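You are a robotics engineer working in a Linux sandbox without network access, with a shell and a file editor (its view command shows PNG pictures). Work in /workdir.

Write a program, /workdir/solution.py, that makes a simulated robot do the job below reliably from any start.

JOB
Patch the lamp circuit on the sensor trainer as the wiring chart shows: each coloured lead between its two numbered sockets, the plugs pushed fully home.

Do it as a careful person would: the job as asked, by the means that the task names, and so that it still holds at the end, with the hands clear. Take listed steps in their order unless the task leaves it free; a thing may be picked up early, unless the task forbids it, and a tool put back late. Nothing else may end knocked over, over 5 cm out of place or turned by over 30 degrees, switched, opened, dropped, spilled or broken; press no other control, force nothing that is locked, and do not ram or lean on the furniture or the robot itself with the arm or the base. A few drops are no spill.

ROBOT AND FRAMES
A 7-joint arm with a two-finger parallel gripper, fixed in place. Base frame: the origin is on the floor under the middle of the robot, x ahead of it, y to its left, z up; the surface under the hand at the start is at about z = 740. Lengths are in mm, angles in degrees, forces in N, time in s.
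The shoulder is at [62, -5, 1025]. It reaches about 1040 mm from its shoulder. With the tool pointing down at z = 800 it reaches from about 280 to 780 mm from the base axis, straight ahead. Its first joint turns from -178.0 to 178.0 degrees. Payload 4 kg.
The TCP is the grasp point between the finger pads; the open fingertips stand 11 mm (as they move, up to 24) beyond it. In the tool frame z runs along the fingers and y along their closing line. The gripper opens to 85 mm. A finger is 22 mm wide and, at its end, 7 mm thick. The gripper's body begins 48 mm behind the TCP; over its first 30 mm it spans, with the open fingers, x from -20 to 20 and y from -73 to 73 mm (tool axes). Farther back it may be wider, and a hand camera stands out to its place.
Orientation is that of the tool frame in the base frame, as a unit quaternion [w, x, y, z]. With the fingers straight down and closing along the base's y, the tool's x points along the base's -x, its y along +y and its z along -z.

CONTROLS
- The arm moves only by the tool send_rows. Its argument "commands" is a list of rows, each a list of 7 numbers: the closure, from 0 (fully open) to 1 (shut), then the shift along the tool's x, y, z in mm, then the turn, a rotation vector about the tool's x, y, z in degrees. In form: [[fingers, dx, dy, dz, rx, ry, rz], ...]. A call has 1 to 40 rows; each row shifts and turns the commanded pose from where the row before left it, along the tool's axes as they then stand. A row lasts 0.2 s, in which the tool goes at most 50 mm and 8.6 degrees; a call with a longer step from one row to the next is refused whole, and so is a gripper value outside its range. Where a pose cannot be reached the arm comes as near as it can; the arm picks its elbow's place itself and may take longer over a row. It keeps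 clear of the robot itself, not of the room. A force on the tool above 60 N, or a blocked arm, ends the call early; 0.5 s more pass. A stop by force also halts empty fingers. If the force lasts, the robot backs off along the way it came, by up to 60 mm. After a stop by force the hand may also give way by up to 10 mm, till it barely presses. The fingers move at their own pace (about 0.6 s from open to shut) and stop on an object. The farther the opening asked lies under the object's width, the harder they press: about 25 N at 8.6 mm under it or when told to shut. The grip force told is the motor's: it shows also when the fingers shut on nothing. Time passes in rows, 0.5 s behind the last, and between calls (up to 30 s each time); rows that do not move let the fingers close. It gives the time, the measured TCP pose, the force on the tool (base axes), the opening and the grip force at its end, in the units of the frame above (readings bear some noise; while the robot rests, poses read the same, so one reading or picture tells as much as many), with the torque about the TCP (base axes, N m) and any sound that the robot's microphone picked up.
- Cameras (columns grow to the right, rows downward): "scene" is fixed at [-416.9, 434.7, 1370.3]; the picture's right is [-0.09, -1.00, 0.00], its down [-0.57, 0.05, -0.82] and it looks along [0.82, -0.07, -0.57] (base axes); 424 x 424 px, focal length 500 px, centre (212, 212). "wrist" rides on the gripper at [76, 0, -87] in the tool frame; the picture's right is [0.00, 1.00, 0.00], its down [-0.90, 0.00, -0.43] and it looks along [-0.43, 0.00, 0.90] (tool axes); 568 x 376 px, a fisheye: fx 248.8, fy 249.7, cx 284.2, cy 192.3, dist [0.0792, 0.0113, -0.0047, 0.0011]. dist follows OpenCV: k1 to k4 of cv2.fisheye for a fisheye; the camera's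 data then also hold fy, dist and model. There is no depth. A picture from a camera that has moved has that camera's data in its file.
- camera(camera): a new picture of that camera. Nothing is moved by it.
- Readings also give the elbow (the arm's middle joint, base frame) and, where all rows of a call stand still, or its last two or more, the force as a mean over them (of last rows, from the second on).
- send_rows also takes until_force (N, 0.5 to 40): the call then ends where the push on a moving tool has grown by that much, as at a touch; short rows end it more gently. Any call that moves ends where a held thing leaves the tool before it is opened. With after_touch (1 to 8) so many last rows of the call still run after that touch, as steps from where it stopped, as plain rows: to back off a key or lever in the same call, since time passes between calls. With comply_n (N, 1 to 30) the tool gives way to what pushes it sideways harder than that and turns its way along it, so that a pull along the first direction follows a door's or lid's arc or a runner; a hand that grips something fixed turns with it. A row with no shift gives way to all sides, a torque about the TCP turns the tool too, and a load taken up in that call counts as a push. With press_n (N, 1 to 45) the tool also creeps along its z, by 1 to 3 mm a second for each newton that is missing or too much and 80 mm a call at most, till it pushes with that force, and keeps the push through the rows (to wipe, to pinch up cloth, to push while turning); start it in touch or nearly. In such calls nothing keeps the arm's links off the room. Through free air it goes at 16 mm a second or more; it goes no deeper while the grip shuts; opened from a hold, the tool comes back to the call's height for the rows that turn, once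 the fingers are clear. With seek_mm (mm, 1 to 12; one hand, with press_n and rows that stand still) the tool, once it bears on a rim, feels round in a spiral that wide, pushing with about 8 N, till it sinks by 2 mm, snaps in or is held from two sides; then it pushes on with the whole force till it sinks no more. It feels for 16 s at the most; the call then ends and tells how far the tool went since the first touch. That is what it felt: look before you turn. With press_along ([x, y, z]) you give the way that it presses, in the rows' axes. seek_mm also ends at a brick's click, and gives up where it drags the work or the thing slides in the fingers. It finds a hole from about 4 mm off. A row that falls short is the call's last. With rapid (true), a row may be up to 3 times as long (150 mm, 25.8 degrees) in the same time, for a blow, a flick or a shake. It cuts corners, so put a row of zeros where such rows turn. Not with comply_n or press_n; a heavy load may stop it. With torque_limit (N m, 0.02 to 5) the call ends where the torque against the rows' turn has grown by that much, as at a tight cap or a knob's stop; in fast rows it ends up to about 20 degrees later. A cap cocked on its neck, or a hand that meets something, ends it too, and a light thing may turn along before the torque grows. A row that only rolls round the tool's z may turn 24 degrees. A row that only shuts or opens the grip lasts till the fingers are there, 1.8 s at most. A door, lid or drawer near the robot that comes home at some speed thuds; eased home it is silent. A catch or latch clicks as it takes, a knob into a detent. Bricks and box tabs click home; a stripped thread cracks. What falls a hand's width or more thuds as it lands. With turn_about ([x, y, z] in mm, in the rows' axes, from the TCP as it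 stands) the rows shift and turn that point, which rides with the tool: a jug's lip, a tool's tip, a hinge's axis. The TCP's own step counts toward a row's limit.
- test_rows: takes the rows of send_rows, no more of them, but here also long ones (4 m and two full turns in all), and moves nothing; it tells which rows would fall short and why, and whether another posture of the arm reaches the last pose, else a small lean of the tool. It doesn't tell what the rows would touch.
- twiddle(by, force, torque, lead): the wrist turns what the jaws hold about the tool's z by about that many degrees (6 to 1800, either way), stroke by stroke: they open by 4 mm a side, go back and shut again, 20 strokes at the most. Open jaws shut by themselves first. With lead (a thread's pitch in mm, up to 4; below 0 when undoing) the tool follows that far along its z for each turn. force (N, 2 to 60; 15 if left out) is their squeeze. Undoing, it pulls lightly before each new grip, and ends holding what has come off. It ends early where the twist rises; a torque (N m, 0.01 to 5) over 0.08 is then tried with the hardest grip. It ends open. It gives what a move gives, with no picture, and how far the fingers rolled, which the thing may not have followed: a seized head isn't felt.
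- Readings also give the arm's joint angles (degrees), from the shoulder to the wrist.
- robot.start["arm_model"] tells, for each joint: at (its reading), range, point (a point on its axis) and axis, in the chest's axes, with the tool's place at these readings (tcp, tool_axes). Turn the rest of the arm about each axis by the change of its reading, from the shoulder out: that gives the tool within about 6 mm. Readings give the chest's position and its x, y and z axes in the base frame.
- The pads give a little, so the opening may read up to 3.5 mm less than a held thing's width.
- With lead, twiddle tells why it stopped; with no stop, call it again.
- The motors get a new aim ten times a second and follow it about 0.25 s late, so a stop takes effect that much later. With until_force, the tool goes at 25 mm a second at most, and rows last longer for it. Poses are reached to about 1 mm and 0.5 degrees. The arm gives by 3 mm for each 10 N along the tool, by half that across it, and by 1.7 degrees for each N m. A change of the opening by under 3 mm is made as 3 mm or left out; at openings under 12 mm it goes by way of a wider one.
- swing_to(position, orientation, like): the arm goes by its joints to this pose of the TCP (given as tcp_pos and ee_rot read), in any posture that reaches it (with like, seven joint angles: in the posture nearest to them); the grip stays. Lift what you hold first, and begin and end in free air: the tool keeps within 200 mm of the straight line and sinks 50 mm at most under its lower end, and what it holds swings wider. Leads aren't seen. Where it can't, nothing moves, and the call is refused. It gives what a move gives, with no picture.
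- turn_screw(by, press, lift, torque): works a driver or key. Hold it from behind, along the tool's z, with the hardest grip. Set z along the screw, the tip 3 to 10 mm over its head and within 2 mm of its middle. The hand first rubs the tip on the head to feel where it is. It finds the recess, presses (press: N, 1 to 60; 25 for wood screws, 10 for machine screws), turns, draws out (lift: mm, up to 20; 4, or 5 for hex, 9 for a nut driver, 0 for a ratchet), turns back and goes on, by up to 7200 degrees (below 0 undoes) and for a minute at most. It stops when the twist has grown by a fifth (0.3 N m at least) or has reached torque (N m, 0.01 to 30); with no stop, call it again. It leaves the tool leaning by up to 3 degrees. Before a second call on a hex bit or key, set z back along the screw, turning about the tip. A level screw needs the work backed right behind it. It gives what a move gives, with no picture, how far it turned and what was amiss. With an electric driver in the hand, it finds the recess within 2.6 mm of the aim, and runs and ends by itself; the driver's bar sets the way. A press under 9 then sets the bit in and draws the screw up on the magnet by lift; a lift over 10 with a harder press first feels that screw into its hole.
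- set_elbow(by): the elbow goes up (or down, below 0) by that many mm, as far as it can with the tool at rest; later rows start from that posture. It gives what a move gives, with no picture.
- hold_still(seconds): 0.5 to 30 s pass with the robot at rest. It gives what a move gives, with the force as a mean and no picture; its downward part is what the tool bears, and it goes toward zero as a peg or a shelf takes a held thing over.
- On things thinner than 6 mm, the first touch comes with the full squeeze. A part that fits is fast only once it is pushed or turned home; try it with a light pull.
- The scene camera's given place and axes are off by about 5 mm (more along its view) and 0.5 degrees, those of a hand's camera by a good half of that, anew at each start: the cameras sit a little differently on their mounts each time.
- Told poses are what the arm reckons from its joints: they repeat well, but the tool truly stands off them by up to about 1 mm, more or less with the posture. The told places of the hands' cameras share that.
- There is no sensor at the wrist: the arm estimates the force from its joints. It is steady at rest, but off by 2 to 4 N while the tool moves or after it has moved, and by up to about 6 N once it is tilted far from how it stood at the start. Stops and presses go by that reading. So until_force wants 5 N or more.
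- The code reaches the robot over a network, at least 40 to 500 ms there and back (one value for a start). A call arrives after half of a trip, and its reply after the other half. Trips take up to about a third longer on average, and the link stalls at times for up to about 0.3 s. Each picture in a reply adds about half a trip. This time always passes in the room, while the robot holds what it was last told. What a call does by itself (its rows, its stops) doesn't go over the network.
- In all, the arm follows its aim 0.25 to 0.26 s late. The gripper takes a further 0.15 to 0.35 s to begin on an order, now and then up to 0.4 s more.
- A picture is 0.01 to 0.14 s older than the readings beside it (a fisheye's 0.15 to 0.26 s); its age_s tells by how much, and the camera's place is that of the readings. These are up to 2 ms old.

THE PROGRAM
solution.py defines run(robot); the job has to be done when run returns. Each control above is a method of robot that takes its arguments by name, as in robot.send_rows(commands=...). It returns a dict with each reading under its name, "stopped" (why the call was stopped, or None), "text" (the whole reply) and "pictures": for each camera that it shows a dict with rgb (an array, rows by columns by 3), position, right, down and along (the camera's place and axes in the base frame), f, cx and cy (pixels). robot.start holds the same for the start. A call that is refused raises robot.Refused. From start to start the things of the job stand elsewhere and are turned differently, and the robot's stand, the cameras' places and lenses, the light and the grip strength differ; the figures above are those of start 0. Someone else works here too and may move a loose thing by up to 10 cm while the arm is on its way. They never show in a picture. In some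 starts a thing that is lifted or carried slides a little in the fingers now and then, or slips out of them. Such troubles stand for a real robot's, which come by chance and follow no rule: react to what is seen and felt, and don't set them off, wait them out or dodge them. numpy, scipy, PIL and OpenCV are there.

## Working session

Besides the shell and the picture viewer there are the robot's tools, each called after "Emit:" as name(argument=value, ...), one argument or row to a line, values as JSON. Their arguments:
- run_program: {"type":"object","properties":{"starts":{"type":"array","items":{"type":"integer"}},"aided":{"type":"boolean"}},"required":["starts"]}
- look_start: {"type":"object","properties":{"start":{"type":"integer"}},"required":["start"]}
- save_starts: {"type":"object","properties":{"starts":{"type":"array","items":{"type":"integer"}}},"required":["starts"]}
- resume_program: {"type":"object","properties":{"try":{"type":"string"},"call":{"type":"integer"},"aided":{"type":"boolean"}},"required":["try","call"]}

Start 0 reads:
time: 0.0
tcp_pos: [452.8, 269.4, 1049.0]
ee_rot: [0.0, 0.0, 1.0, 0.0]
contact_force: [0.0, 0.0, 0.0]
moment: [0.0, 0.0, 0.0]
finger_gap: 85.2
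gripper_force: 0.0
joint angles: [25.3, 24.2, -14.1, 76.0, 5.8, 80.6, 140.8]
elbow: [217.1, 68.1, 1409.2]
chest position: [-0.2, 0.1, 1024.7]
chest axes: [[1.0, -0.0002, 0.0], [0.0002, 1.0, 0.0], [0.0, 0.0, 1.0]]
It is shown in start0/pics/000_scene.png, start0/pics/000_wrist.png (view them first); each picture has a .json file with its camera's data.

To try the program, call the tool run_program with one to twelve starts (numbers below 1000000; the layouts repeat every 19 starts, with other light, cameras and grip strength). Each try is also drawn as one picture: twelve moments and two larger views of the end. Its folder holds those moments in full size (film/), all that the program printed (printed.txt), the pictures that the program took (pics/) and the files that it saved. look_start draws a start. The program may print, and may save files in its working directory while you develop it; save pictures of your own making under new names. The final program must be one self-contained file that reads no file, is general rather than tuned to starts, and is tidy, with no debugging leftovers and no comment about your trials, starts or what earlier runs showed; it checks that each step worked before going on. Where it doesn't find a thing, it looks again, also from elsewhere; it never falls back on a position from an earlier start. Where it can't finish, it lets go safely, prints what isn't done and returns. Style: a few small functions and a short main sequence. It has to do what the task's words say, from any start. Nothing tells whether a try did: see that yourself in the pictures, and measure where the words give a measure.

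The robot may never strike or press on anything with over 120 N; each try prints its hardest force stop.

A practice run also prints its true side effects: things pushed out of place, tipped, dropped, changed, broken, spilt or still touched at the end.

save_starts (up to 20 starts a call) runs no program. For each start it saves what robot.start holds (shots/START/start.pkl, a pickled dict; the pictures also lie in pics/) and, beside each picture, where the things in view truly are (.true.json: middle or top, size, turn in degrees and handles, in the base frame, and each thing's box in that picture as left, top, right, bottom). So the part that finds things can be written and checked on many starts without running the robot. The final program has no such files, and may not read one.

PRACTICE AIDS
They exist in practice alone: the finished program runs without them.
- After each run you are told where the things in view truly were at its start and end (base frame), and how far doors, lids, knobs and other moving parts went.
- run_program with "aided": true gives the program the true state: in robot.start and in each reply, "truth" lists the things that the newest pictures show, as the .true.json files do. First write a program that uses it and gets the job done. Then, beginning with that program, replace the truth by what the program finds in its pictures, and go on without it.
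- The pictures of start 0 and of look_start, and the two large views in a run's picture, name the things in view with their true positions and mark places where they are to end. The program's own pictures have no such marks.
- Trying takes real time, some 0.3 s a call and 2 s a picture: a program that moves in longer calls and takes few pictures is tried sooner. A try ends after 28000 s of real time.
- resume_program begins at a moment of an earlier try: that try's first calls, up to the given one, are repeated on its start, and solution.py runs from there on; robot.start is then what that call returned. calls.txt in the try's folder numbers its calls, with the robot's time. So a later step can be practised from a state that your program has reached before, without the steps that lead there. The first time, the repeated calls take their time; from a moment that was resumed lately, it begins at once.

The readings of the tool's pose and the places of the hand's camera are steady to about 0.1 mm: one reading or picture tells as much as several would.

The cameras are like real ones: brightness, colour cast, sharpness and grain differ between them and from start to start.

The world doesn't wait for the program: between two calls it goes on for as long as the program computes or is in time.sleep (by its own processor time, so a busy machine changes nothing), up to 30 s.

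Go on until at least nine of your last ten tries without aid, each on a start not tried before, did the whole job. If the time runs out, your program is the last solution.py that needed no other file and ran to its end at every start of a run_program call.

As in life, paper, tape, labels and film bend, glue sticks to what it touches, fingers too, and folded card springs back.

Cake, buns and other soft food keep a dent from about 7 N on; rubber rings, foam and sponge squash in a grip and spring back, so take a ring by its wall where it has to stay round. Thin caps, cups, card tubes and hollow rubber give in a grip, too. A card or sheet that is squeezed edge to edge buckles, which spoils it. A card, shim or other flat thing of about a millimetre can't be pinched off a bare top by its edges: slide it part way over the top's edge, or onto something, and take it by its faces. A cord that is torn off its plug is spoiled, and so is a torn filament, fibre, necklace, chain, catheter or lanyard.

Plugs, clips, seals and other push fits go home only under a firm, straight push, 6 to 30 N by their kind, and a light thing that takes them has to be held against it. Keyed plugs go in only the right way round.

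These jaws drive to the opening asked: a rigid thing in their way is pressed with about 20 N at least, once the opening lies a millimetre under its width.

```bash
cd /workdir; ls -laR . | head -50; cat start0/pics/*.json; nproc; free -g; python3 -c "import numpy, scipy, cv2, PIL; print(numpy.__version__, scipy.__version__, cv2.__version__, PIL.__version__)"; pip list 2>/dev/null
```

```text
.:
total 16
drwxr-xr-x  4 agent agent 4096 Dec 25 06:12 .
drwxr-xr-x 22 root  root  4096 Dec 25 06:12 ..
drwxr-xr-x  2 agent agent 4096 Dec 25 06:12 pics
drwxr-xr-x  3 agent agent 4096 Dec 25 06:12 start0

./pics:
total 8
drwxr-xr-x 2 agent agent 4096 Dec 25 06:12 .
drwxr-xr-x 4 agent agent 4096 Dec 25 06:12 ..

./start0:
total 12
drwxr-xr-x 3 agent agent 4096 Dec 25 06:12 .
drwxr-xr-x 4 agent agent 4096 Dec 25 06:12 ..
drwxr-xr-x 2 agent agent 4096 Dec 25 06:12 pics

./start0/pics:
total 672
drwxr-xr-x 2 agent agent   4096 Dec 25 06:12 .
drwxr-xr-x 3 agent agent   4096 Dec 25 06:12 ..
-rw-r--r-- 1 agent agent    197 Jan  1  1970 000_scene.json
-rw-r--r-- 1 agent agent 344327 Jan  1  1970 000_scene.png
-rw-r--r-- 1 agent agent    270 Jan  1  1970 000_wrist.json
-rw-r--r-- 1 agent agent 322180 Jan  1  1970 000_wrist.png
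{"position": [-416.9, 434.7, 1370.3], "right": [-0.0874, -0.9962, 0.0], "down": [-0.5673, 0.0498, -0.822], "along": [0.8189, -0.0719, -0.5695], "f": 500.2, "cx": 212.0, "cy": 212.0, "age_s": 0.038}{"position": [375.6, 269.6, 1135.5], "right": [0.0021, 1.0, 0.0007], "down": [0.9026, -0.0022, 0.4305], "along": [0.4305, -0.0003, -0.9026], "f": 248.8, "cx": 284.2, "cy": 192.3, "fy": 249.7, "dist": [0.0792, 0.0113, -0.0047, 0.0011], "model": "fisheye", "age_s": 0.238}2
               total        used        free      shared  buff/cache   available
Mem:               3           0           3           0           0           3
Swap:              0           0           0
2.3.5 1.16.1 4.12.0 12.3.0
```

View /workdir/start0/pics/000_scene.png

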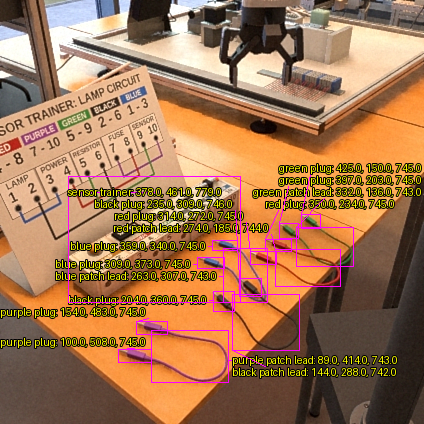

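View /workdir/start0/pics/000_wrist.png

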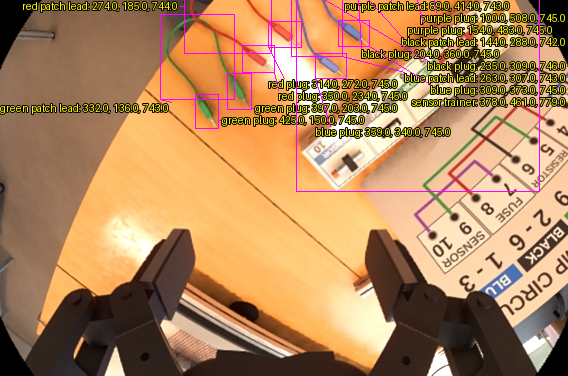

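Emit:
save_starts(
  starts=[0,1,2,3,4,5,6,7,8,9,10,11,12,13,14,15,16,17,18],
)

```text
shots/0: start.pkl, pics/000_scene.true.json, pics/000_wrist.true.json
shots/1: start.pkl, pics/000_scene.true.json, pics/000_wrist.true.json
shots/2: start.pkl, pics/000_scene.true.json, pics/000_wrist.true.json
shots/3: start.pkl, pics/000_scene.true.json, pics/000_wrist.true.json
shots/4: start.pkl, pics/000_scene.true.json, pics/000_wrist.true.json
shots/5: start.pkl, pics/000_scene.true.json, pics/000_wrist.true.json
shots/6: start.pkl, pics/000_scene.true.json, pics/000_wrist.true.json
shots/7: start.pkl, pics/000_scene.true.json, pics/000_wrist.true.json
shots/8: start.pkl, pics/000_scene.true.json, pics/000_wrist.true.json
shots/9: start.pkl, pics/000_scene.true.json, pics/000_wrist.true.json
shots/10: start.pkl, pics/000_scene.true.json, pics/000_wrist.true.json
shots/11: start.pkl, pics/000_scene.true.json, pics/000_wrist.true.json
shots/12: start.pkl, pics/000_scene.true.json, pics/000_wrist.true.json
shots/13: start.pkl, pics/000_scene.true.json, pics/000_wrist.true.json
shots/14: start.pkl, pics/000_scene.true.json, pics/000_wrist.true.json
shots/15: start.pkl, pics/000_scene.true.json, pics/000_wrist.true.json
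shots/16: start.pkl, pics/000_scene.true.json, pics/000_wrist.true.json
shots/17: start.pkl, pics/000_scene.true.json, pics/000_wrist.true.json
shots/18: start.pkl, pics/000_scene.true.json, pics/000_wrist.true.json
```

```bash
cd /workdir; ls -R shots/0; cat shots/0/pics/000_scene.true.json; echo; python3 -c "
import pickle
d=pickle.load(open('shots/0/start.pkl','rb'))
for k,v in d.items():
    if k=='pictures':
        for c,p in v.items(): print(c,{a:(b.shape if a=='rgb' else b) for a,b in p.items()})
    else: print(k,repr(v))
"
mkdir -p v; python3 -c "
import cv2,numpy as np
ims=[cv2.imread(f'shots/{i}/pics/000_scene.png') for i in range(19)]
ims.append(np.zeros_like(ims[0]))
for n,s in enumerate([range(0,12),range(12,20)]):
    l=[ims[i] for i in s]
    cv2.imwrite(f'v/scene{n}.png',np.vstack([np.hstack(l[r*4:r*4+4]) for r in range(len(l)//4)]))
ims=[cv2.imread(f'shots/{i}/pics/000_wrist.png') for i in range(19)]
ims+= [np.zeros_like(ims[0])]*2
for n,s in enumerate([range(0,12),range(12,21)]):
    l=[ims[i] for i in s]
    cv2.imwrite(f'v/wrist{n}.png',np.vstack([np.hstack(l[r*3:r*3+3]) for r in range(len(l)//3)]))
"
```

```text
shots/0:
pics
start.pkl

shots/0/pics:
000_scene.json
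000_scene.png
000_scene.true.json
000_wrist.json
000_wrist.png
000_wrist.true.json
{"time_s": 0.0, "things": [{"name": "red patch lead", "centre": [274.0, 185.0, 744.0], "corners": [[297.0, 252.0, 745.0], [231.0, 173.0, 742.0], [269.0, 135.0, 746.0], [333.0, 214.0, 745.0]], "top_z": 746.0, "box": [275, 249, 340, 286]}, {"name": "red plug", "centre": [314.0, 272.0, 745.0], "size": [11.0, 11.0, 56.0], "yaw": -40.0, "tilt": 90, "foot_top_z": [740.0, 751.0], "box": [250, 251, 276, 264]}, {"name": "red plug", "centre": [350.0, 234.0, 745.0], "size": [11.0, 11.0, 56.0], "yaw": -39.0, "tilt": 90, "foot_top_z": [740.0, 751.0], "box": [265, 239, 291, 251]}, {"name": "purple patch lead", "centre": [89.0, 414.0, 743.0], "corners": [[89.0, 484.0, 745.0], [48.0, 387.0, 742.0], [100.0, 370.0, 742.0], [144.0, 460.0, 745.0]], "top_z": 745.0, "box": [151, 330, 228, 382]}, {"name": "purple plug", "centre": [100.0, 508.0, 745.0], "size": [11.0, 11.0, 56.0], "yaw": -24.0, "tilt": 90, "foot_top_z": [740.0, 751.0], "box": [118, 349, 151, 362]}, {"name": "purple plug", "centre": [154.0, 483.0, 745.0], "size": [11.0, 11.0, 56.0], "yaw": -25.0, "tilt": 90, "foot_top_z": [740.0, 751.0], "box": [136, 321, 167, 334]}, {"name": "green patch lead", "centre": [332.0, 136.0, 743.0], "corners": [[284.0, 144.0, 742.0], [316.0, 92.0, 742.0], [402.0, 138.0, 745.0], [374.0, 191.0, 745.0]], "top_z": 745.0, "box": [296, 227, 353, 266]}, {"name": "green plug", "centre": [397.0, 203.0, 745.0], "size": [11.0, 11.0, 56.0], "yaw": -62.0, "tilt": 90, "foot_top_z": [740.0, 751.0], "box": [279, 223, 298, 238]}, {"name": "green plug", "centre": [425.0, 150.0, 745.0], "size": [11.0, 11.0, 56.0], "yaw": -62.0, "tilt": 90, "foot_top_z": [740.0, 751.0], "box": [301, 214, 320, 228]}, {"name": "black patch lead", "centre":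 [144.0, 288.0, 742.0], "corners": [[96.0, 292.0, 741.0], [131.0, 243.0, 740.0], [213.0, 295.0, 746.0], [182.0, 346.0, 745.0]], "top_z": 746.0, "box": [232, 294, 299, 350]}, {"name": "black plug", "centre": [204.0, 360.0, 745.0], "size": [11.0, 11.0, 56.0], "yaw": -58.0, "tilt": 90, "foot_top_z": [740.0, 751.0], "box": [213, 291, 234, 311]}, {"name": "black plug", "centre": [235.0, 309.0, 746.0], "size": [11.0, 11.0, 56.0], "yaw": -58.0, "tilt": 89, "foot_top_z": [740.0, 752.0], "box": [239, 278, 261, 296]}, {"name": "blue patch lead", "centre": [263.0, 307.0, 743.0], "corners": [[202.0, 299.0, 742.0], [208.0, 284.0, 742.0], [344.0, 318.0, 745.0], [295.0, 351.0, 746.0]], "top_z": 746.0, "box": [223, 248, 267, 302]}, {"name": "blue plug", "centre": [309.0, 373.0, 745.0], "size": [11.0, 11.0, 56.0], "yaw": -34.0, "tilt": 90, "foot_top_z": [740.0, 751.0], "box": [197, 257, 224, 268]}, {"name": "blue plug", "centre": [359.0, 340.0, 745.0], "size": [11.0, 11.0, 56.0], "yaw": -34.0, "tilt": 90, "foot_top_z": [740.0, 751.0], "box": [212, 240, 237, 250]}, {"name": "sensor trainer", "centre": [378.0, 461.0, 779.0], "size": [380.0, 80.0, 78.0], "yaw": -47.0, "tilt": 0, "foot_top_z": [740.0, 818.0], "box": [68, 176, 240, 302]}]}
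stopped None
text 'time: 0.0\ntcp_pos: [452.8, 269.4, 1049.0]\nee_rot: [0.0, 0.0, 1.0, 0.0]\ncontact_force: [0.0, 0.0, 0.0]\nmoment: [0.0, 0.0, 0.0]\nfinger_gap: 85.2\ngripper_force: 0.0\njoint angles: [25.3, 24.2, -14.1, 76.0, 5.8, 80.6, 140.8]\nelbow: [217.1, 68.1, 1409.2]\nchest position: [-0.2, 0.1, 1024.7]\nchest axes: [[1.0, -0.0002, 0.0], [0.0002, 1.0, 0.0], [0.0, 0.0, 1.0]]'
time 0.0
tcp_pos [452.8, 269.4, 1049.0]
ee_rot [0.0, 0.0, 1.0, 0.0]
contact_force [0.0, 0.0, 0.0]
moment [0.0, 0.0, 0.0]
finger_gap 85.2
gripper_force 0.0
joint angles [25.3, 24.2, -14.1, 76.0, 5.8, 80.6, 140.8]
elbow [217.1, 68.1, 1409.2]
chest position [-0.2, 0.1, 1024.7]
chest axes [[1.0, -0.0002, 0.0], [0.0002, 1.0, 0.0], [0.0, 0.0, 1.0]]
scene {'position': array([-416.9,  434.7, 1370.3]), 'right': array([-0.0874, -0.9962,  0.    ]), 'down': array([-0.5673,  0.0498, -0.822 ]), 'along': array([ 0.8189, -0.0719, -0.5695]), 'f': 500.2, 'cx': 212.0, 'cy': 212.0, 'age_s': 0.038, 'rgb': (424, 424, 3)}
wrist {'position': array([ 375.6,  269.6, 1135.5]), 'right': array([2.1e-03, 1.0e+00, 7.0e-04]), 'down': array([ 0.9026, -0.0022,  0.4305]), 'along': array([ 4.305e-01, -3.000e-04, -9.026e-01]), 'f': 248.8, 'cx': 284.2, 'cy': 192.3, 'fy': 249.7, 'dist': array([ 0.0792,  0.0113, -0.0047,  0.0011]), 'model': 'fisheye', 'age_s': 0.238, 'rgb': (376, 568, 3)}
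arm_model {'at': [25.31, 24.16, -14.14, 75.98, 5.8, 80.56, 140.75], 'range': [[-175.0, 175.0], [-126.0, 126.0], [-175.0, 175.0], [2.0, 145.0], [-175.0, 175.0], [-117.0, 117.0], [-175.0, 175.0]], 'point': [[60.0, 0.0, -128.4], [62.3, -4.9, 0.0], [142.9, 26.2, 191.9], [216.8, 68.0, 384.5], [372.2, 203.0, 351.0], [453.0, 269.2, 333.6], [452.9, 269.3, 166.1]], 'axis': [[0.0, 0.0, 1.0], [-0.4276, 0.904, 0.0], [-0.37, -0.175, -0.9124], [-0.6161, 0.7813, 0.1], [-0.7643, -0.6236, 0.1641], [-0.6322, 0.7748, 0.0003], [0.0002, -0.0002, 1.0]], 'slides': [False, False, False, False, False, False, False], 'tcp': [452.8, 269.4, 24.1], 'tool_axes': [[-1.0, 0.0007, 0.0002], [0.0007, 1.0, 0.0002], [-0.0002, 0.0002, -1.0]]}
```

View /workdir/v/scene0.png

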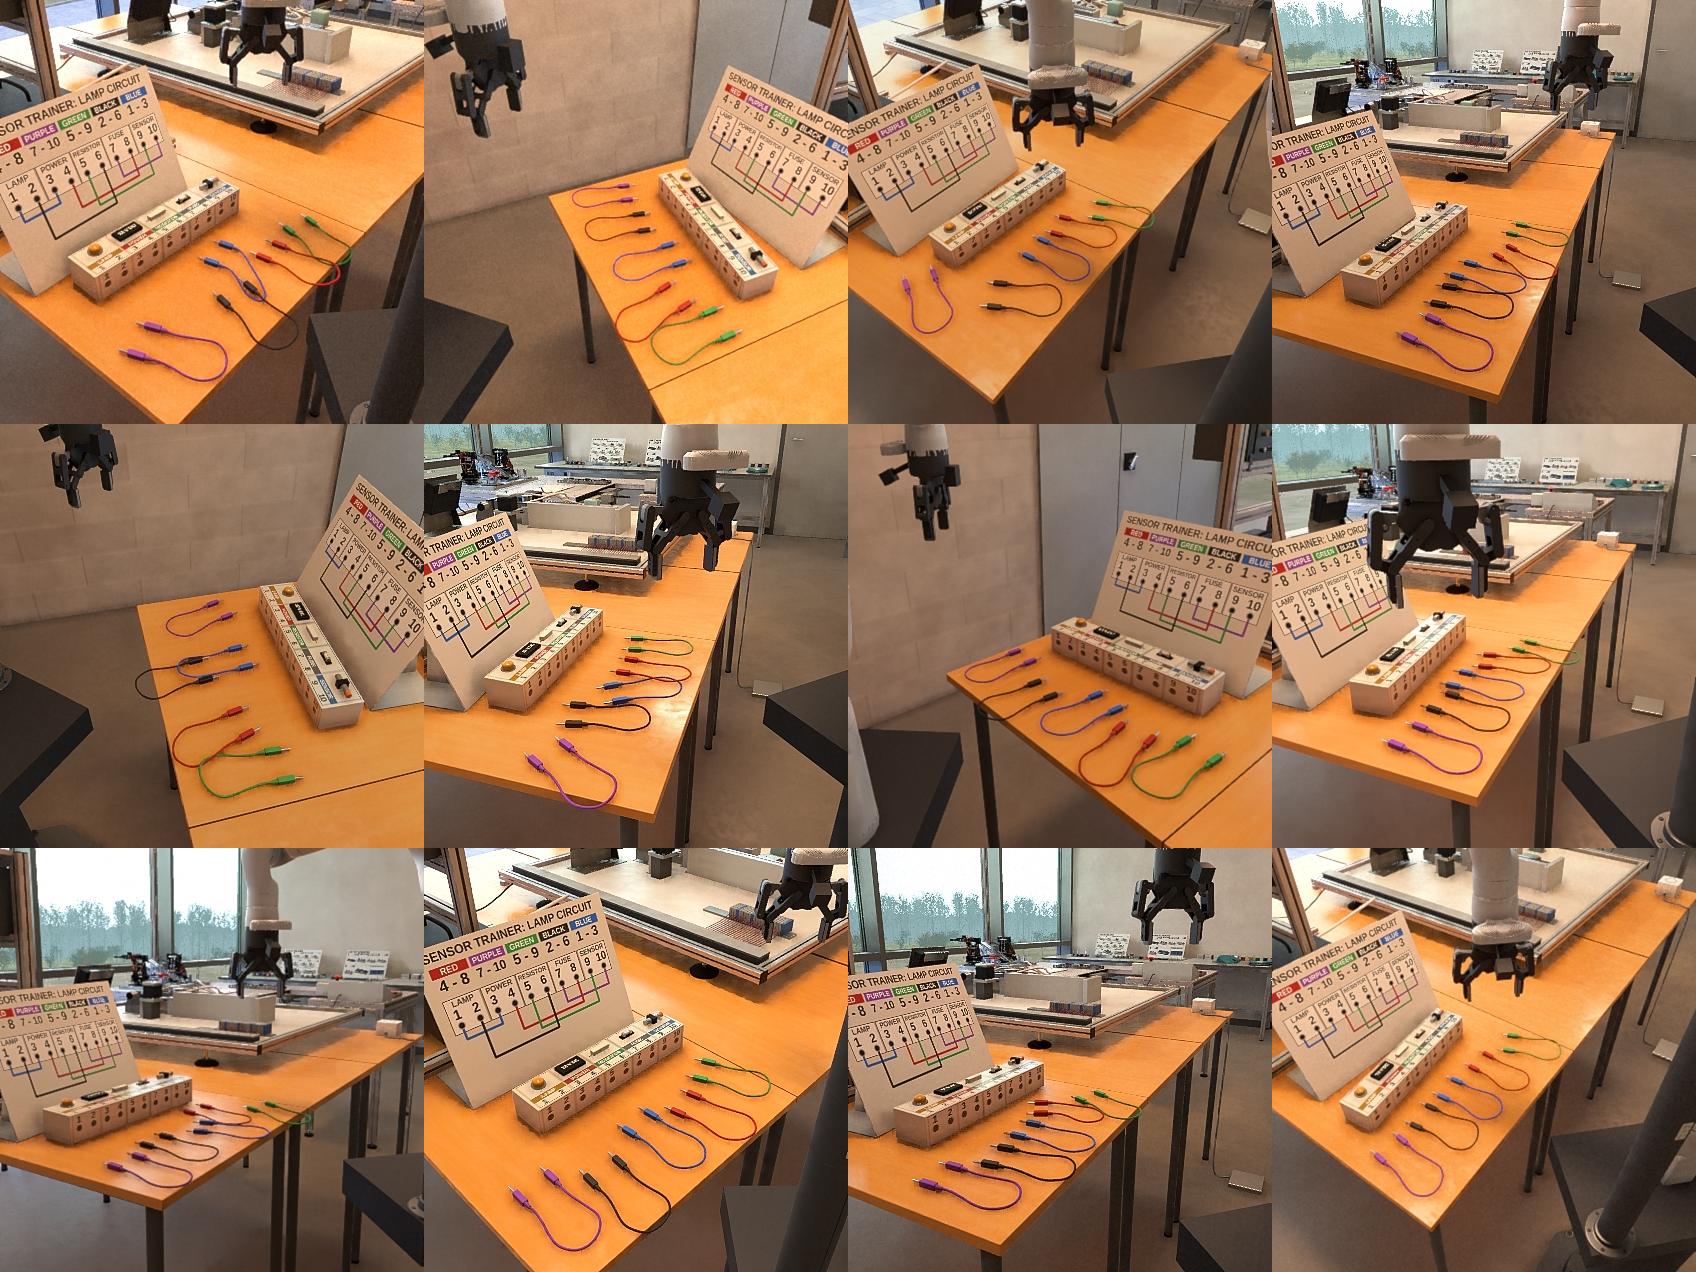

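View /workdir/v/wrist0.png

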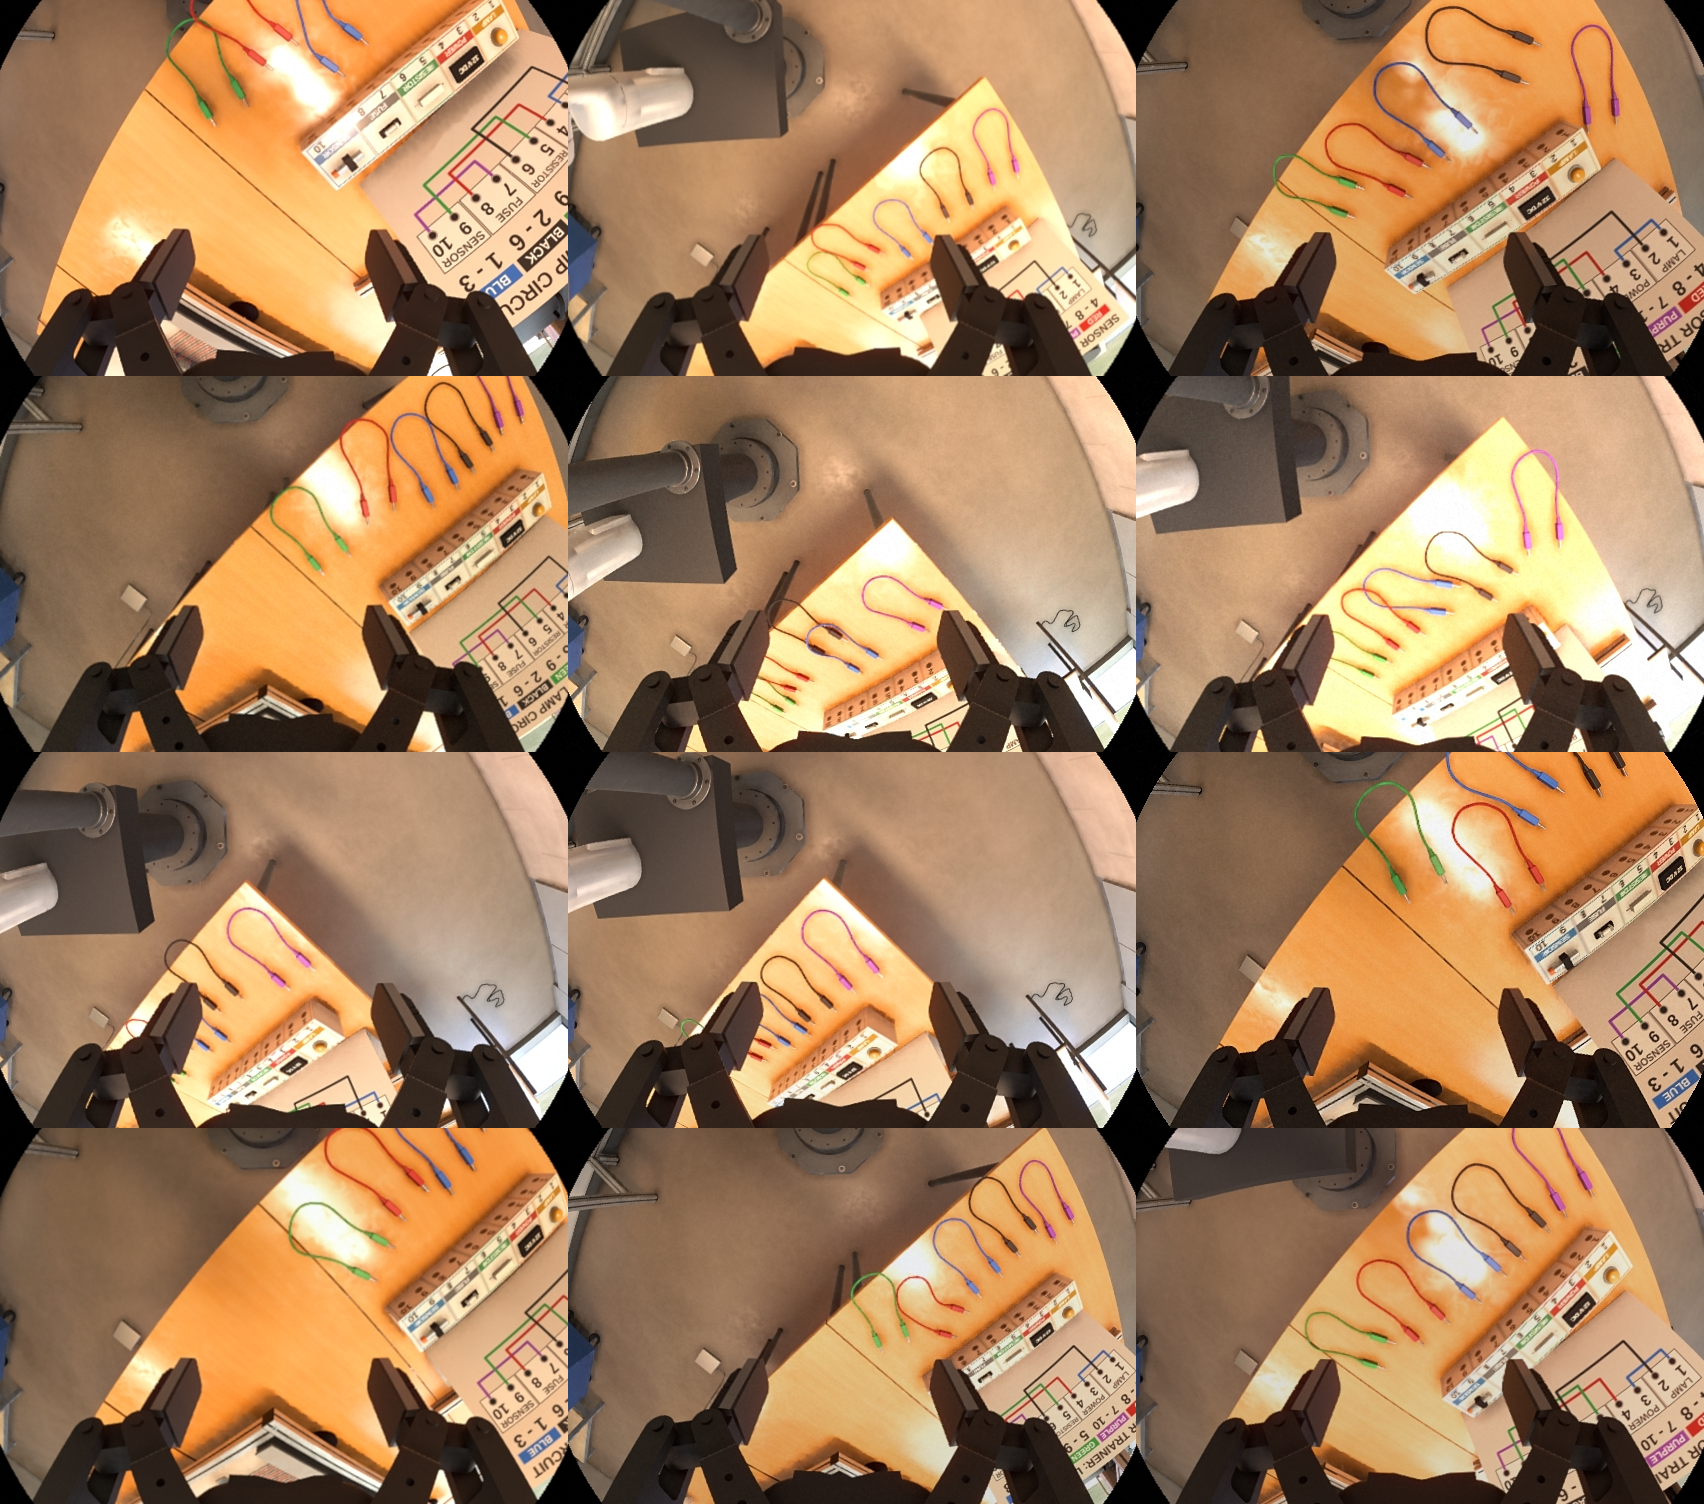

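View /workdir/v/scene1.png

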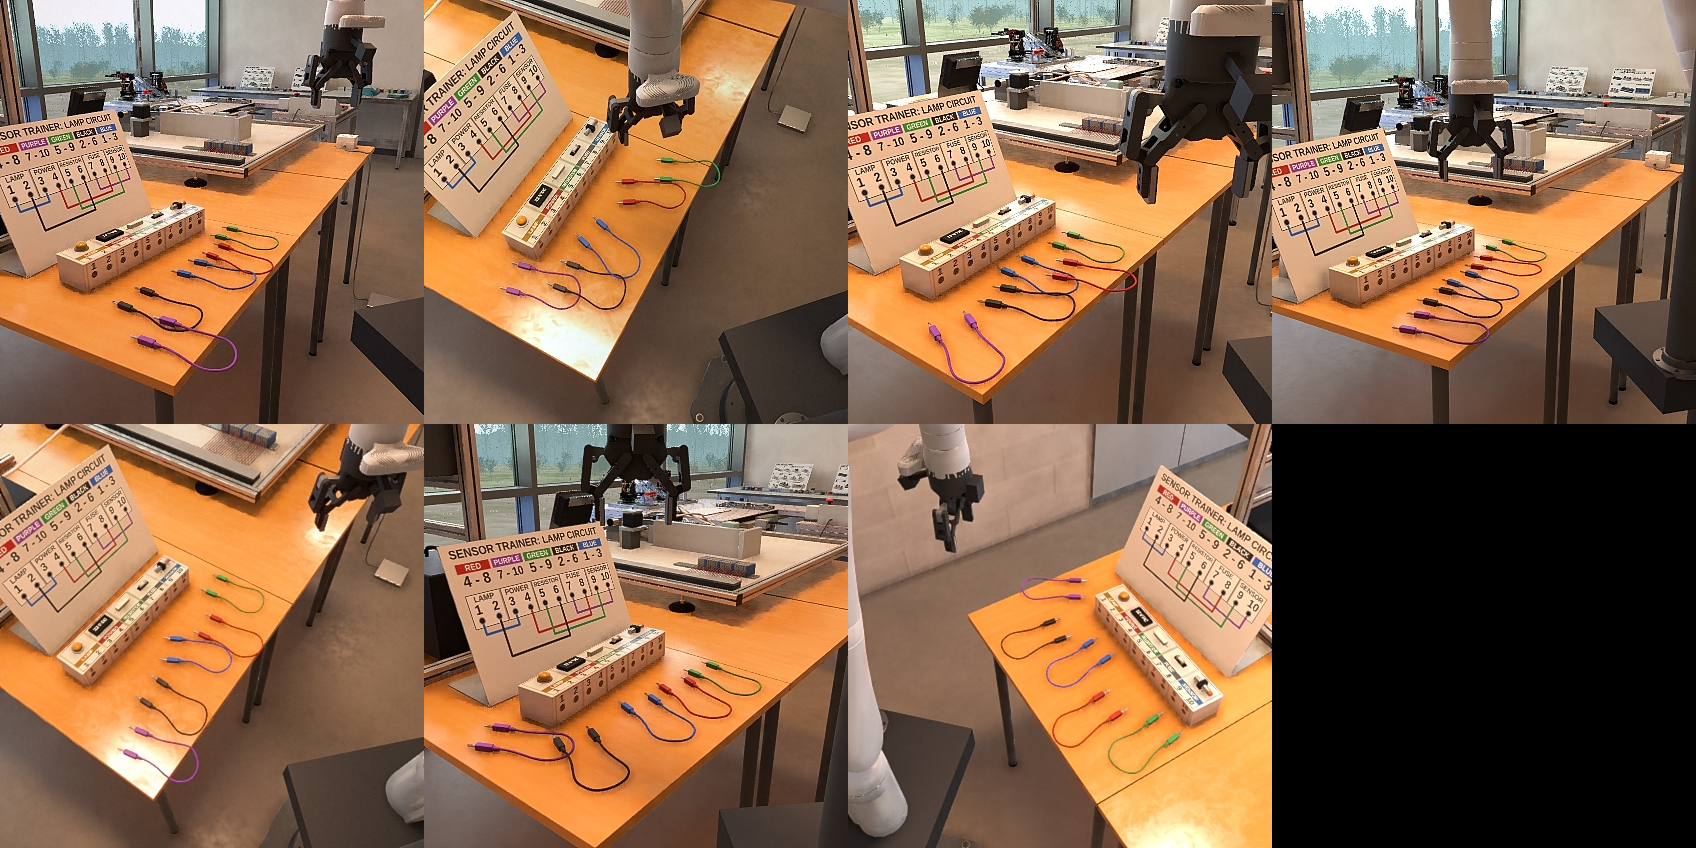

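```bash
cd /workdir; python3 -c "
import pickle,json,numpy as np
for i in range(19):
    d=pickle.load(open(f'shots/{i}/start.pkl','rb'))
    t=json.load(open(f'shots/{i}/pics/000_scene.true.json'))['things']
    tr=[x for x in t if x['name']=='sensor trainer'][0]
    print(i,d['tcp_pos'],d['ee_rot'],d['chest position'],d['joint angles'],tr['centre'],tr['yaw'],tr['size'], d['pictures']['scene']['position'])
    c=np.array(tr['centre']);a=np.radians(tr['yaw']);u=np.array([np.cos(a),np.sin(a),0]);n=np.array([-np.sin(a),np.cos(a),0])
    s=''
    for x in t:
        if x['name'].endswith('plug'):
            p=np.array(x['centre'])-c
            s+=' %s(%d,%d,%d;%d)'%(x['name'][:3],p@u,p@n,x['centre'][2],(x['yaw']-tr['yaw']+90)%180-90)
    print('    ',s)
"
python3 -c "
import cv2
a=cv2.imread('shots/9/pics/000_scene.png')[30:424,0:380]
cv2.imwrite('v/z.png',cv2.resize(a,None,fx=3.5,fy=3.5,interpolation=cv2.INTER_CUBIC))"
```

```text
0 [452.8, 269.4, 1049.0] [0.0, 0.0, 1.0, 0.0] [-0.2, 0.1, 1024.7] [25.3, 24.2, -14.1, 76.0, 5.8, 80.6, 140.8] [378.0, 461.0, 779.0] -47.0 [380.0, 80.0, 78.0] [-416.9  434.7 1370.3]
      red(94,-175,745;7) red(146,-175,745;8) pur(-223,-171,745;23) pur(-168,-148,745;22) gre(201,-162,745;-15) gre(259,-177,745;-15) bla(-44,-196,745;-11) bla(13,-208,746;-11) blu(17,-110,745;13) blu(75,-96,745;13)Traceback (most recent call last):
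  File "<string>", line 6, in <module>
    tr=[x for x in t if x['name']=='sensor trainer'][0]
       ~~~~~~~~~~~~~~~~~~~~~~~~~~~~~~~~~~~~~~~~~~~~~^^^
IndexError: list index out of range
```

View /workdir/v/z.png

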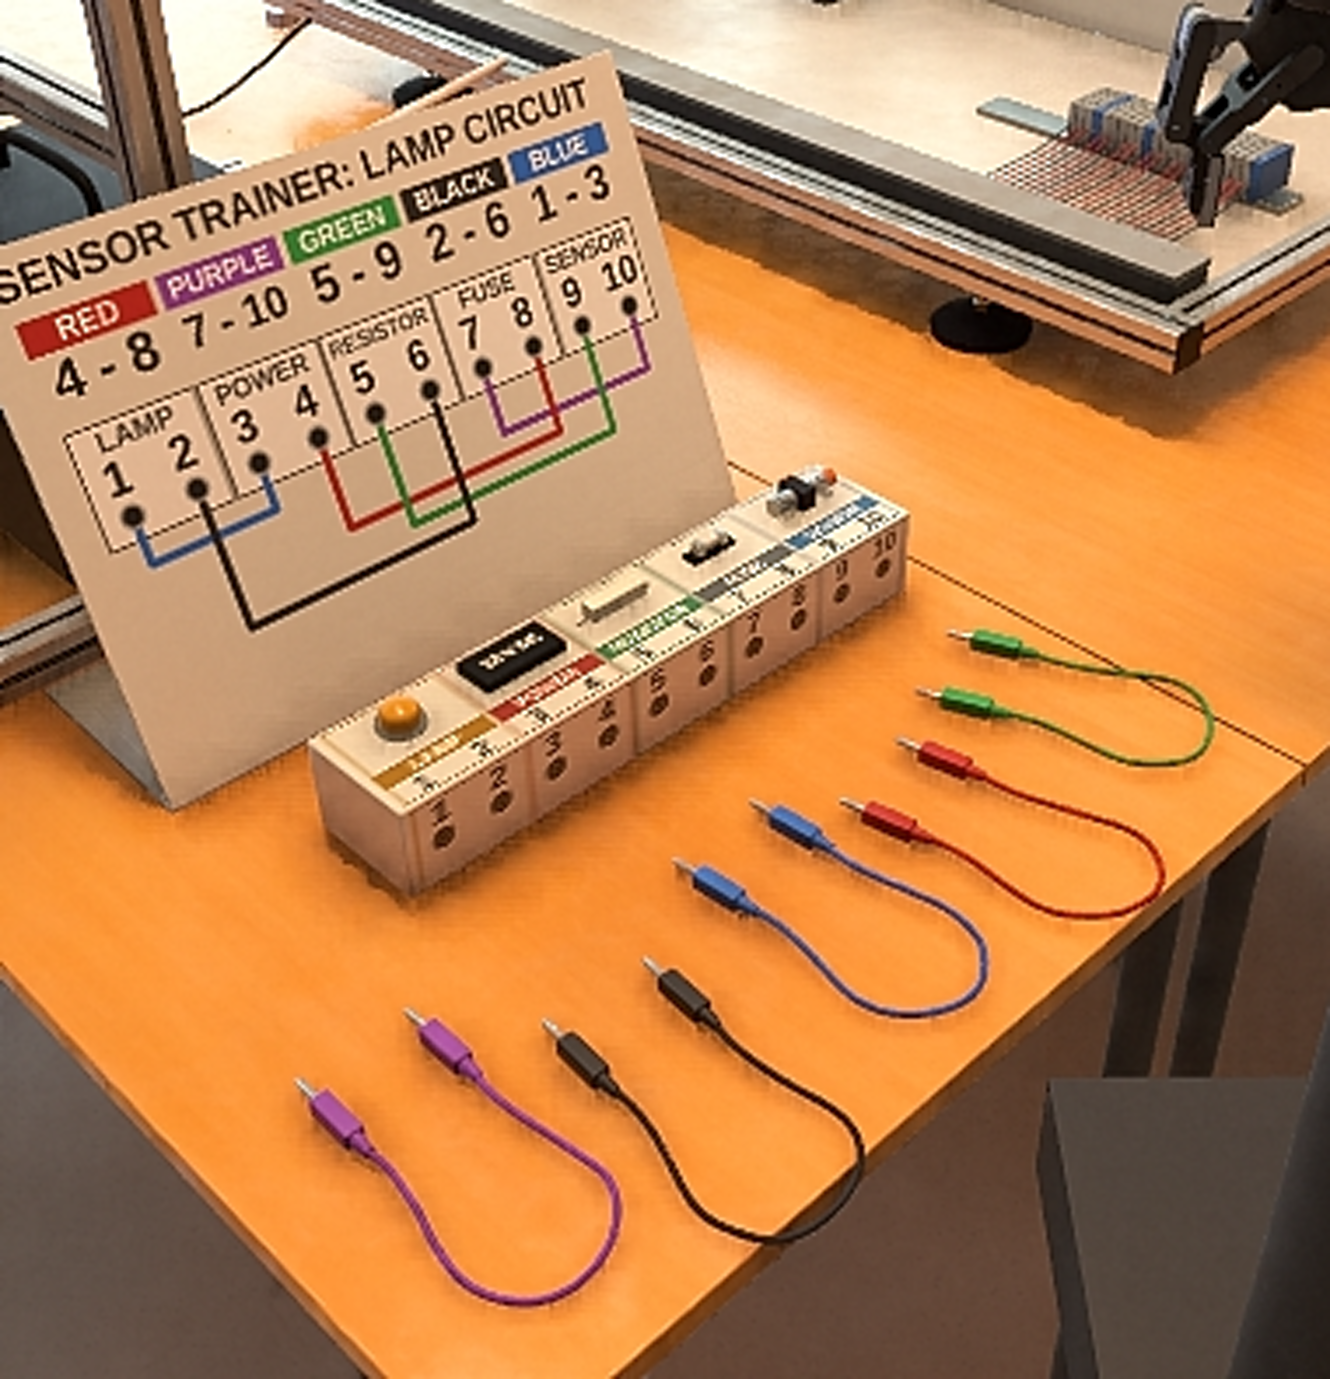

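```bash
cd /workdir; python3 -c "
import pickle,json,numpy as np
for i in range(19):
    d=pickle.load(open(f'shots/{i}/start.pkl','rb'))
    t=json.load(open(f'shots/{i}/pics/000_scene.true.json'))['things']
    t2=json.load(open(f'shots/{i}/pics/000_wrist.true.json'))['things']
    tr=[x for x in t+t2 if x['name']=='sensor trainer']
    if not tr:
        print(i,[ (x['name'],x['centre'],x.get('size'),x.get('yaw')) for x in t if 'plug' not in x['name'] and 'lead' not in x['name']],d['tcp_pos'],d['ee_rot'],d['joint angles']);continue
    tr=tr[0]
    print(i,d['tcp_pos'],d['ee_rot'],d['chest position'],d['joint angles'],tr['centre'],tr['yaw'],tr['size'], d['pictures']['scene']['position'])
    c=np.array(tr['centre']);a=np.radians(tr['yaw']);u=np.array([np.cos(a),np.sin(a),0]);n=np.array([-np.sin(a),np.cos(a),0])
    s=''
    for x in t:
        if x['name'].endswith('plug'):
            p=np.array(x['centre'])-c
            s+=' %s(%d,%d,%d;%d)'%(x['name'][:3],p@u,p@n,x['centre'][2],(x['yaw']-tr['yaw']+90)%180-90)
    print('    ',s)
"

```

```text
0 [452.8, 269.4, 1049.0] [0.0, 0.0, 1.0, 0.0] [-0.2, 0.1, 1024.7] [25.3, 24.2, -14.1, 76.0, 5.8, 80.6, 140.8] [378.0, 461.0, 779.0] -47.0 [380.0, 80.0, 78.0] [-416.9  434.7 1370.3]
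      red(94,-175,745;7) red(146,-175,745;8) pur(-223,-171,745;23) pur(-168,-148,745;22) gre(201,-162,745;-15) gre(259,-177,745;-15) bla(-44,-196,745;-11) bla(13,-208,746;-11) blu(17,-110,745;13) blu(75,-96,745;13)
1 [] [142.8, 348.5, 1103.6] [0.0, 0.001, 1.0, 0.001] [75.7, 6.1, -0.8, 89.4, 0.1, 84.4, 103.4]
2 [477.6, 259.9, 1031.1] [0.002, 0.0, 1.0, 0.0] [0.0, -0.0, 1024.9] [17.4, 27.8, -23.9, 75.2, 11.2, 79.1, 139.1] [606.0, 368.0, 779.0] -50.0 [380.0, 80.0, 78.0] [-194.4  353.7 1460.3]
      red(35,-136,745;21) red(91,-114,745;21) pur(-286,2,745;-21) pur(-229,-18,745;-21) gre(143,-177,745;27) gre(196,-149,745;27) bla(-204,-179,745;35) bla(-155,-144,745;35) blu(-60,-135,745;9) blu(0,-127,745;9)
3 [] [445.9, 206.6, 1062.4] [0.0, 0.001, 1.0, 0.0] [6.1, 20.7, -32.2, 81.3, 11.0, 81.0, 141.7]
4 [] [21.3, 458.8, 1042.8] [-0.001, 0.001, 1.0, -0.001] [93.9, 21.4, -1.0, 80.5, 0.3, 78.2, 85.0]
5 [147.1, 435.9, 1035.8] [0.0, 0.0, 1.0, 0.001] [0.1, 0.3, 1024.8] [77.3, 19.4, -1.8, 84.8, 0.6, 75.8, 100.9] [483.0, 537.0, 779.0] -47.0 [380.0, 80.0, 78.0] [-398.9  804.2 1231.2]
      red(4,-156,746;3) red(64,-153,745;2) pur(-304,-127,745;-27) pur(-250,-154,745;-27) gre(113,-145,745;14) gre(170,-130,745;14) bla(-196,-139,745;19) bla(-139,-120,745;15) blu(-100,-189,745;36) blu(-55,-153,745;38)
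6 [] [76.9, 479.2, 1033.0] [0.0, 0.0, 1.0, 0.0] [90.3, 24.1, 3.9, 78.1, -1.6, 77.9, 93.5]
7 [] [118.4, 422.2, 1039.3] [0.0, 0.0, 1.0, 0.0] [80.9, 16.9, -1.5, 87.7, 0.5, 75.4, 97.6]
8 [522.6, 259.6, 1008.6] [0.0, 0.0, 1.0, 0.0] [0.0, -0.2, 1024.7] [15.8, 34.2, -24.8, 69.1, 13.9, 79.4, 140.6] [499.0, 575.0, 779.0] -50.0 [380.0, 80.0, 78.0] [-742.   687.3 1137.1]
      red(107,-91,745;-1) red(167,-92,745;-1) pur(-218,-187,745;0) pur(-158,-187,745;0) gre(216,-191,745;-12) gre(274,-204,745;-12) bla(-106,-158,745;3) bla(-46,-155,745;3) blu(16,-191,745;25) blu(72,-166,745;25)
9 [462.4, 80.2, 1036.9] [0.001, 0.0, 1.0, 0.0] [-0.1, 0.0, 1024.9] [-30.4, 26.0, -62.5, 89.5, 23.5, 78.7, 145.7] [439.0, 416.0, 779.0] -45.0 [380.0, 80.0, 78.0] [-399.9  356.8 1415.5]
      red(21,-171,745;11) red(80,-159,745;11) pur(-297,-123,745;-1) pur(-237,-124,745;-1) gre(125,-137,745;22) gre(182,-114,745;22) bla(-197,-176,745;-4) bla(-137,-181,745;-5) blu(-77,-142,745;4) blu(-16,-137,745;4)
10 [] [450.0, 92.5, 1096.5] [-0.001, 0.0, 1.0, 0.0] [-31.5, 24.5, -68.8, 81.9, 22.7, 88.9, 144.1]
11 [302.8, 322.5, 1034.9] [0.001, 0.0, 1.0, 0.001] [0.0, -0.1, 1024.7] [52.9, 14.0, 0.0, 92.5, 0.0, 73.5, 127.1] [409.0, 509.0, 779.0] -39.0 [380.0, 80.0, 78.0] [-308.4  439.7 1478.1]
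      red(85,-131,745;-7) red(146,-139,745;-7) pur(-232,-94,745;-11) pur(-173,-105,745;-11) gre(186,-179,745;17) gre(243,-162,745;17) bla(-130,-110,745;2) bla(-71,-109,745;2) blu(-32,-117,745;0) blu(28,-117,745;0)
12 [] [423.1, 125.3, 1069.2] [0.0, 0.0, 1.0, 0.0] [-22.6, 17.7, -55.8, 89.3, 14.8, 80.8, 145.7]
13 [463.6, 283.6, 1036.4] [0.0, 0.0, 1.0, 0.001] [-0.1, -0.1, 1024.8] [27.8, 26.6, -11.8, 74.3, 5.3, 79.6, 140.7] [594.0, 440.0, 779.0] -44.0 [380.0, 80.0, 78.0] [ -11.6  466.8 1602.2]
      red(32,-149,745;30) red(84,-118,745;30) pur(-274,-30,745;11) pur(-216,-19,745;11) gre(133,-199,745;22) gre(189,-177,745;22) bla(-224,-114,746;5) bla(-166,-112,745;7) blu(-105,-106,745;-19) blu(-47,-119,745;-17)
14 [] [-0.8, 376.2, 1067.1] [0.0, 0.0, 1.0, 0.0] [97.5, 10.0, -1.8, 91.5, 0.3, 78.5, 80.7]
15 [189.8, 452.0, 1009.0] [0.0, 0.0, 1.0, -0.001] [0.0, -0.2, 1024.8] [73.8, 23.8, 0.0, 83.1, 0.0, 73.1, 106.2] [430.0, 535.0, 779.0] -50.0 [380.0, 80.0, 78.0] [-761.7  680.9 1219.6]
      red(102,-105,745;16) red(160,-90,745;16) pur(-209,-184,745;17) pur(-152,-166,745;17) gre(226,-59,745;-8) gre(285,-67,745;-8) bla(-100,-143,745;9) bla(-42,-134,745;9) blu(0,-119,745;-1) blu(59,-121,745;-1)
16 [] [453.0, 77.8, 1098.3] [0.0, -0.001, 1.0, 0.0] [-32.8, 23.4, -66.4, 81.7, 21.3, 88.6, 147.8]
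17 [339.7, 309.9, 1101.2] [0.0, 0.0, 1.0, 0.0] [-0.2, -0.0, 1024.7] [49.3, 14.2, 2.1, 79.8, -0.5, 86.0, 132.8] [564.0, 354.0, 779.0] -39.0 [380.0, 80.0, 78.0] [-374.4  387.1 1204.9]
      red(38,-124,745;-26) red(91,-151,745;-26) pur(-298,12,745;21) pur(-242,35,745;21) gre(133,-140,745;-13) gre(191,-153,745;-13) bla(-224,-80,746;-29) bla(-172,-108,745;-29) blu(-67,-104,745;-24) blu(-11,-128,745;-24)
18 [] [111.5, 418.6, 1101.0] [0.0, 0.0, 1.0, 0.001] [84.2, 14.8, 2.0, 79.1, -0.5, 86.1, 97.7]
```

```bash
cd /workdir; cat > lib0.py <<'EOF'
import numpy as np, time, pickle
from scipy.spatial.transform import Rotation as Rot
def quat_R(q): return Rot.from_quat([q[1],q[2],q[3],q[0]]).as_matrix()
def R_quat(R):
    x,y,z,w=Rot.from_matrix(R).as_quat(); return [w,x,y,z]
def tool_R(yaw,lean=0.0):
    """tool x points along yaw; lean>0 tips the fingers toward +x"""
    a=np.radians(yaw); x=np.array([np.cos(a),np.sin(a),0]); z=np.array([0,0,-1.0]); y=np.cross(z,x)
    return np.column_stack([x,y,z])@Rot.from_euler('y',lean,degrees=True).as_matrix()
class Arm:
    def __init__(s,robot):
        s.r=robot; s.last=robot.start; s.grip=0.0
    @property
    def p(s): return np.array(s.last['tcp_pos'],float)
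    @property
    def R(s): return quat_R(s.last['ee_rot'])
    def rows(s,p0,R0,p1,R1,step=45,turn=8,grip=None):
        g=s.grip if grip is None else grip
        rv=Rot.from_matrix(R0.T@R1).as_rotvec()
        n=int(max(1,np.ceil(np.linalg.norm(p1-p0)/step),np.ceil(np.degrees(np.linalg.norm(rv))/turn)))
        out=[]
        for i in range(n):
            Ri=R0@Rot.from_rotvec(rv*i/n).as_matrix()
            out.append([g,*(Ri.T@(p1-p0)/n),*np.degrees(rv/n)])
        return [[float(v) for v in r] for r in out]
    def go(s,p,R=None,step=45,turn=8,grip=None,**kw):
        if grip is not None: s.grip=grip
        R=s.R if R is None else R
        rows=s.rows(s.p,s.R,np.array(p,float),R,step,turn)
        for i in range(0,len(rows),40):
            s.last=s.r.send_rows(commands=rows[i:i+40],**kw)
        s.show('go')
        return s.last
    def send(s,rows,**kw):
        s.last=s.r.send_rows(commands=[[float(v) for v in r] for r in rows],**kw); s.show('send'); return s.last
    def show(s,tag):
        l=s.last
        print(tag,l['time'],l['tcp_pos'],l['ee_rot'],'F',l['contact_force'],'gap',l['finger_gap'],l['gripper_force'],'J',l['joint angles'],l['stopped'],list(l.get('pictures',{})))
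EOF
cat > solution.py <<'EOF'
import sys; sys.path.insert(0,'/workdir')
from lib0 import *
def run(robot):
    A=Arm(robot)
    c=np.array([378,461,740.]); a=np.radians(-47); u=np.array([np.cos(a),np.sin(a),0]); n=np.array([-np.sin(a),np.cos(a),0]); Z=np.array([0,0,1.])
    yaw=43
    t0=time.time()
    r=A.go(c-n*170+Z*260,tool_R(yaw+90)); print(r['text'], time.time()-t0)
    r=robot.camera(camera='wrist'); print(r['text'], r.keys(), time.time()-t0)
    A.go(c-n*200+Z*220,tool_R(yaw)); robot.camera(camera='wrist')
    A.go(c-n*150+Z*220,tool_R(yaw,40)); robot.camera(camera='wrist')
    A.go(c-n*110+Z*120,tool_R(yaw,60)); robot.camera(camera='wrist')
    A.go(c-n*70+Z*50,tool_R(yaw,70)); robot.camera(camera='wrist'); robot.camera(camera='scene')
    A.go(c-n*70+Z*50+u*100,tool_R(yaw,70)); robot.camera(camera='wrist')
    A.go(c-n*70+Z*50-u*100,tool_R(yaw,70)); robot.camera(camera='wrist')
    A.go(c-n*70+Z*120,tool_R(yaw,20)); robot.camera(camera='wrist')
    A.go(c-n*190+Z*120,tool_R(yaw,0)); robot.camera(camera='wrist')
    print(time.time()-t0)
EOF
```

```text
(no output)
```

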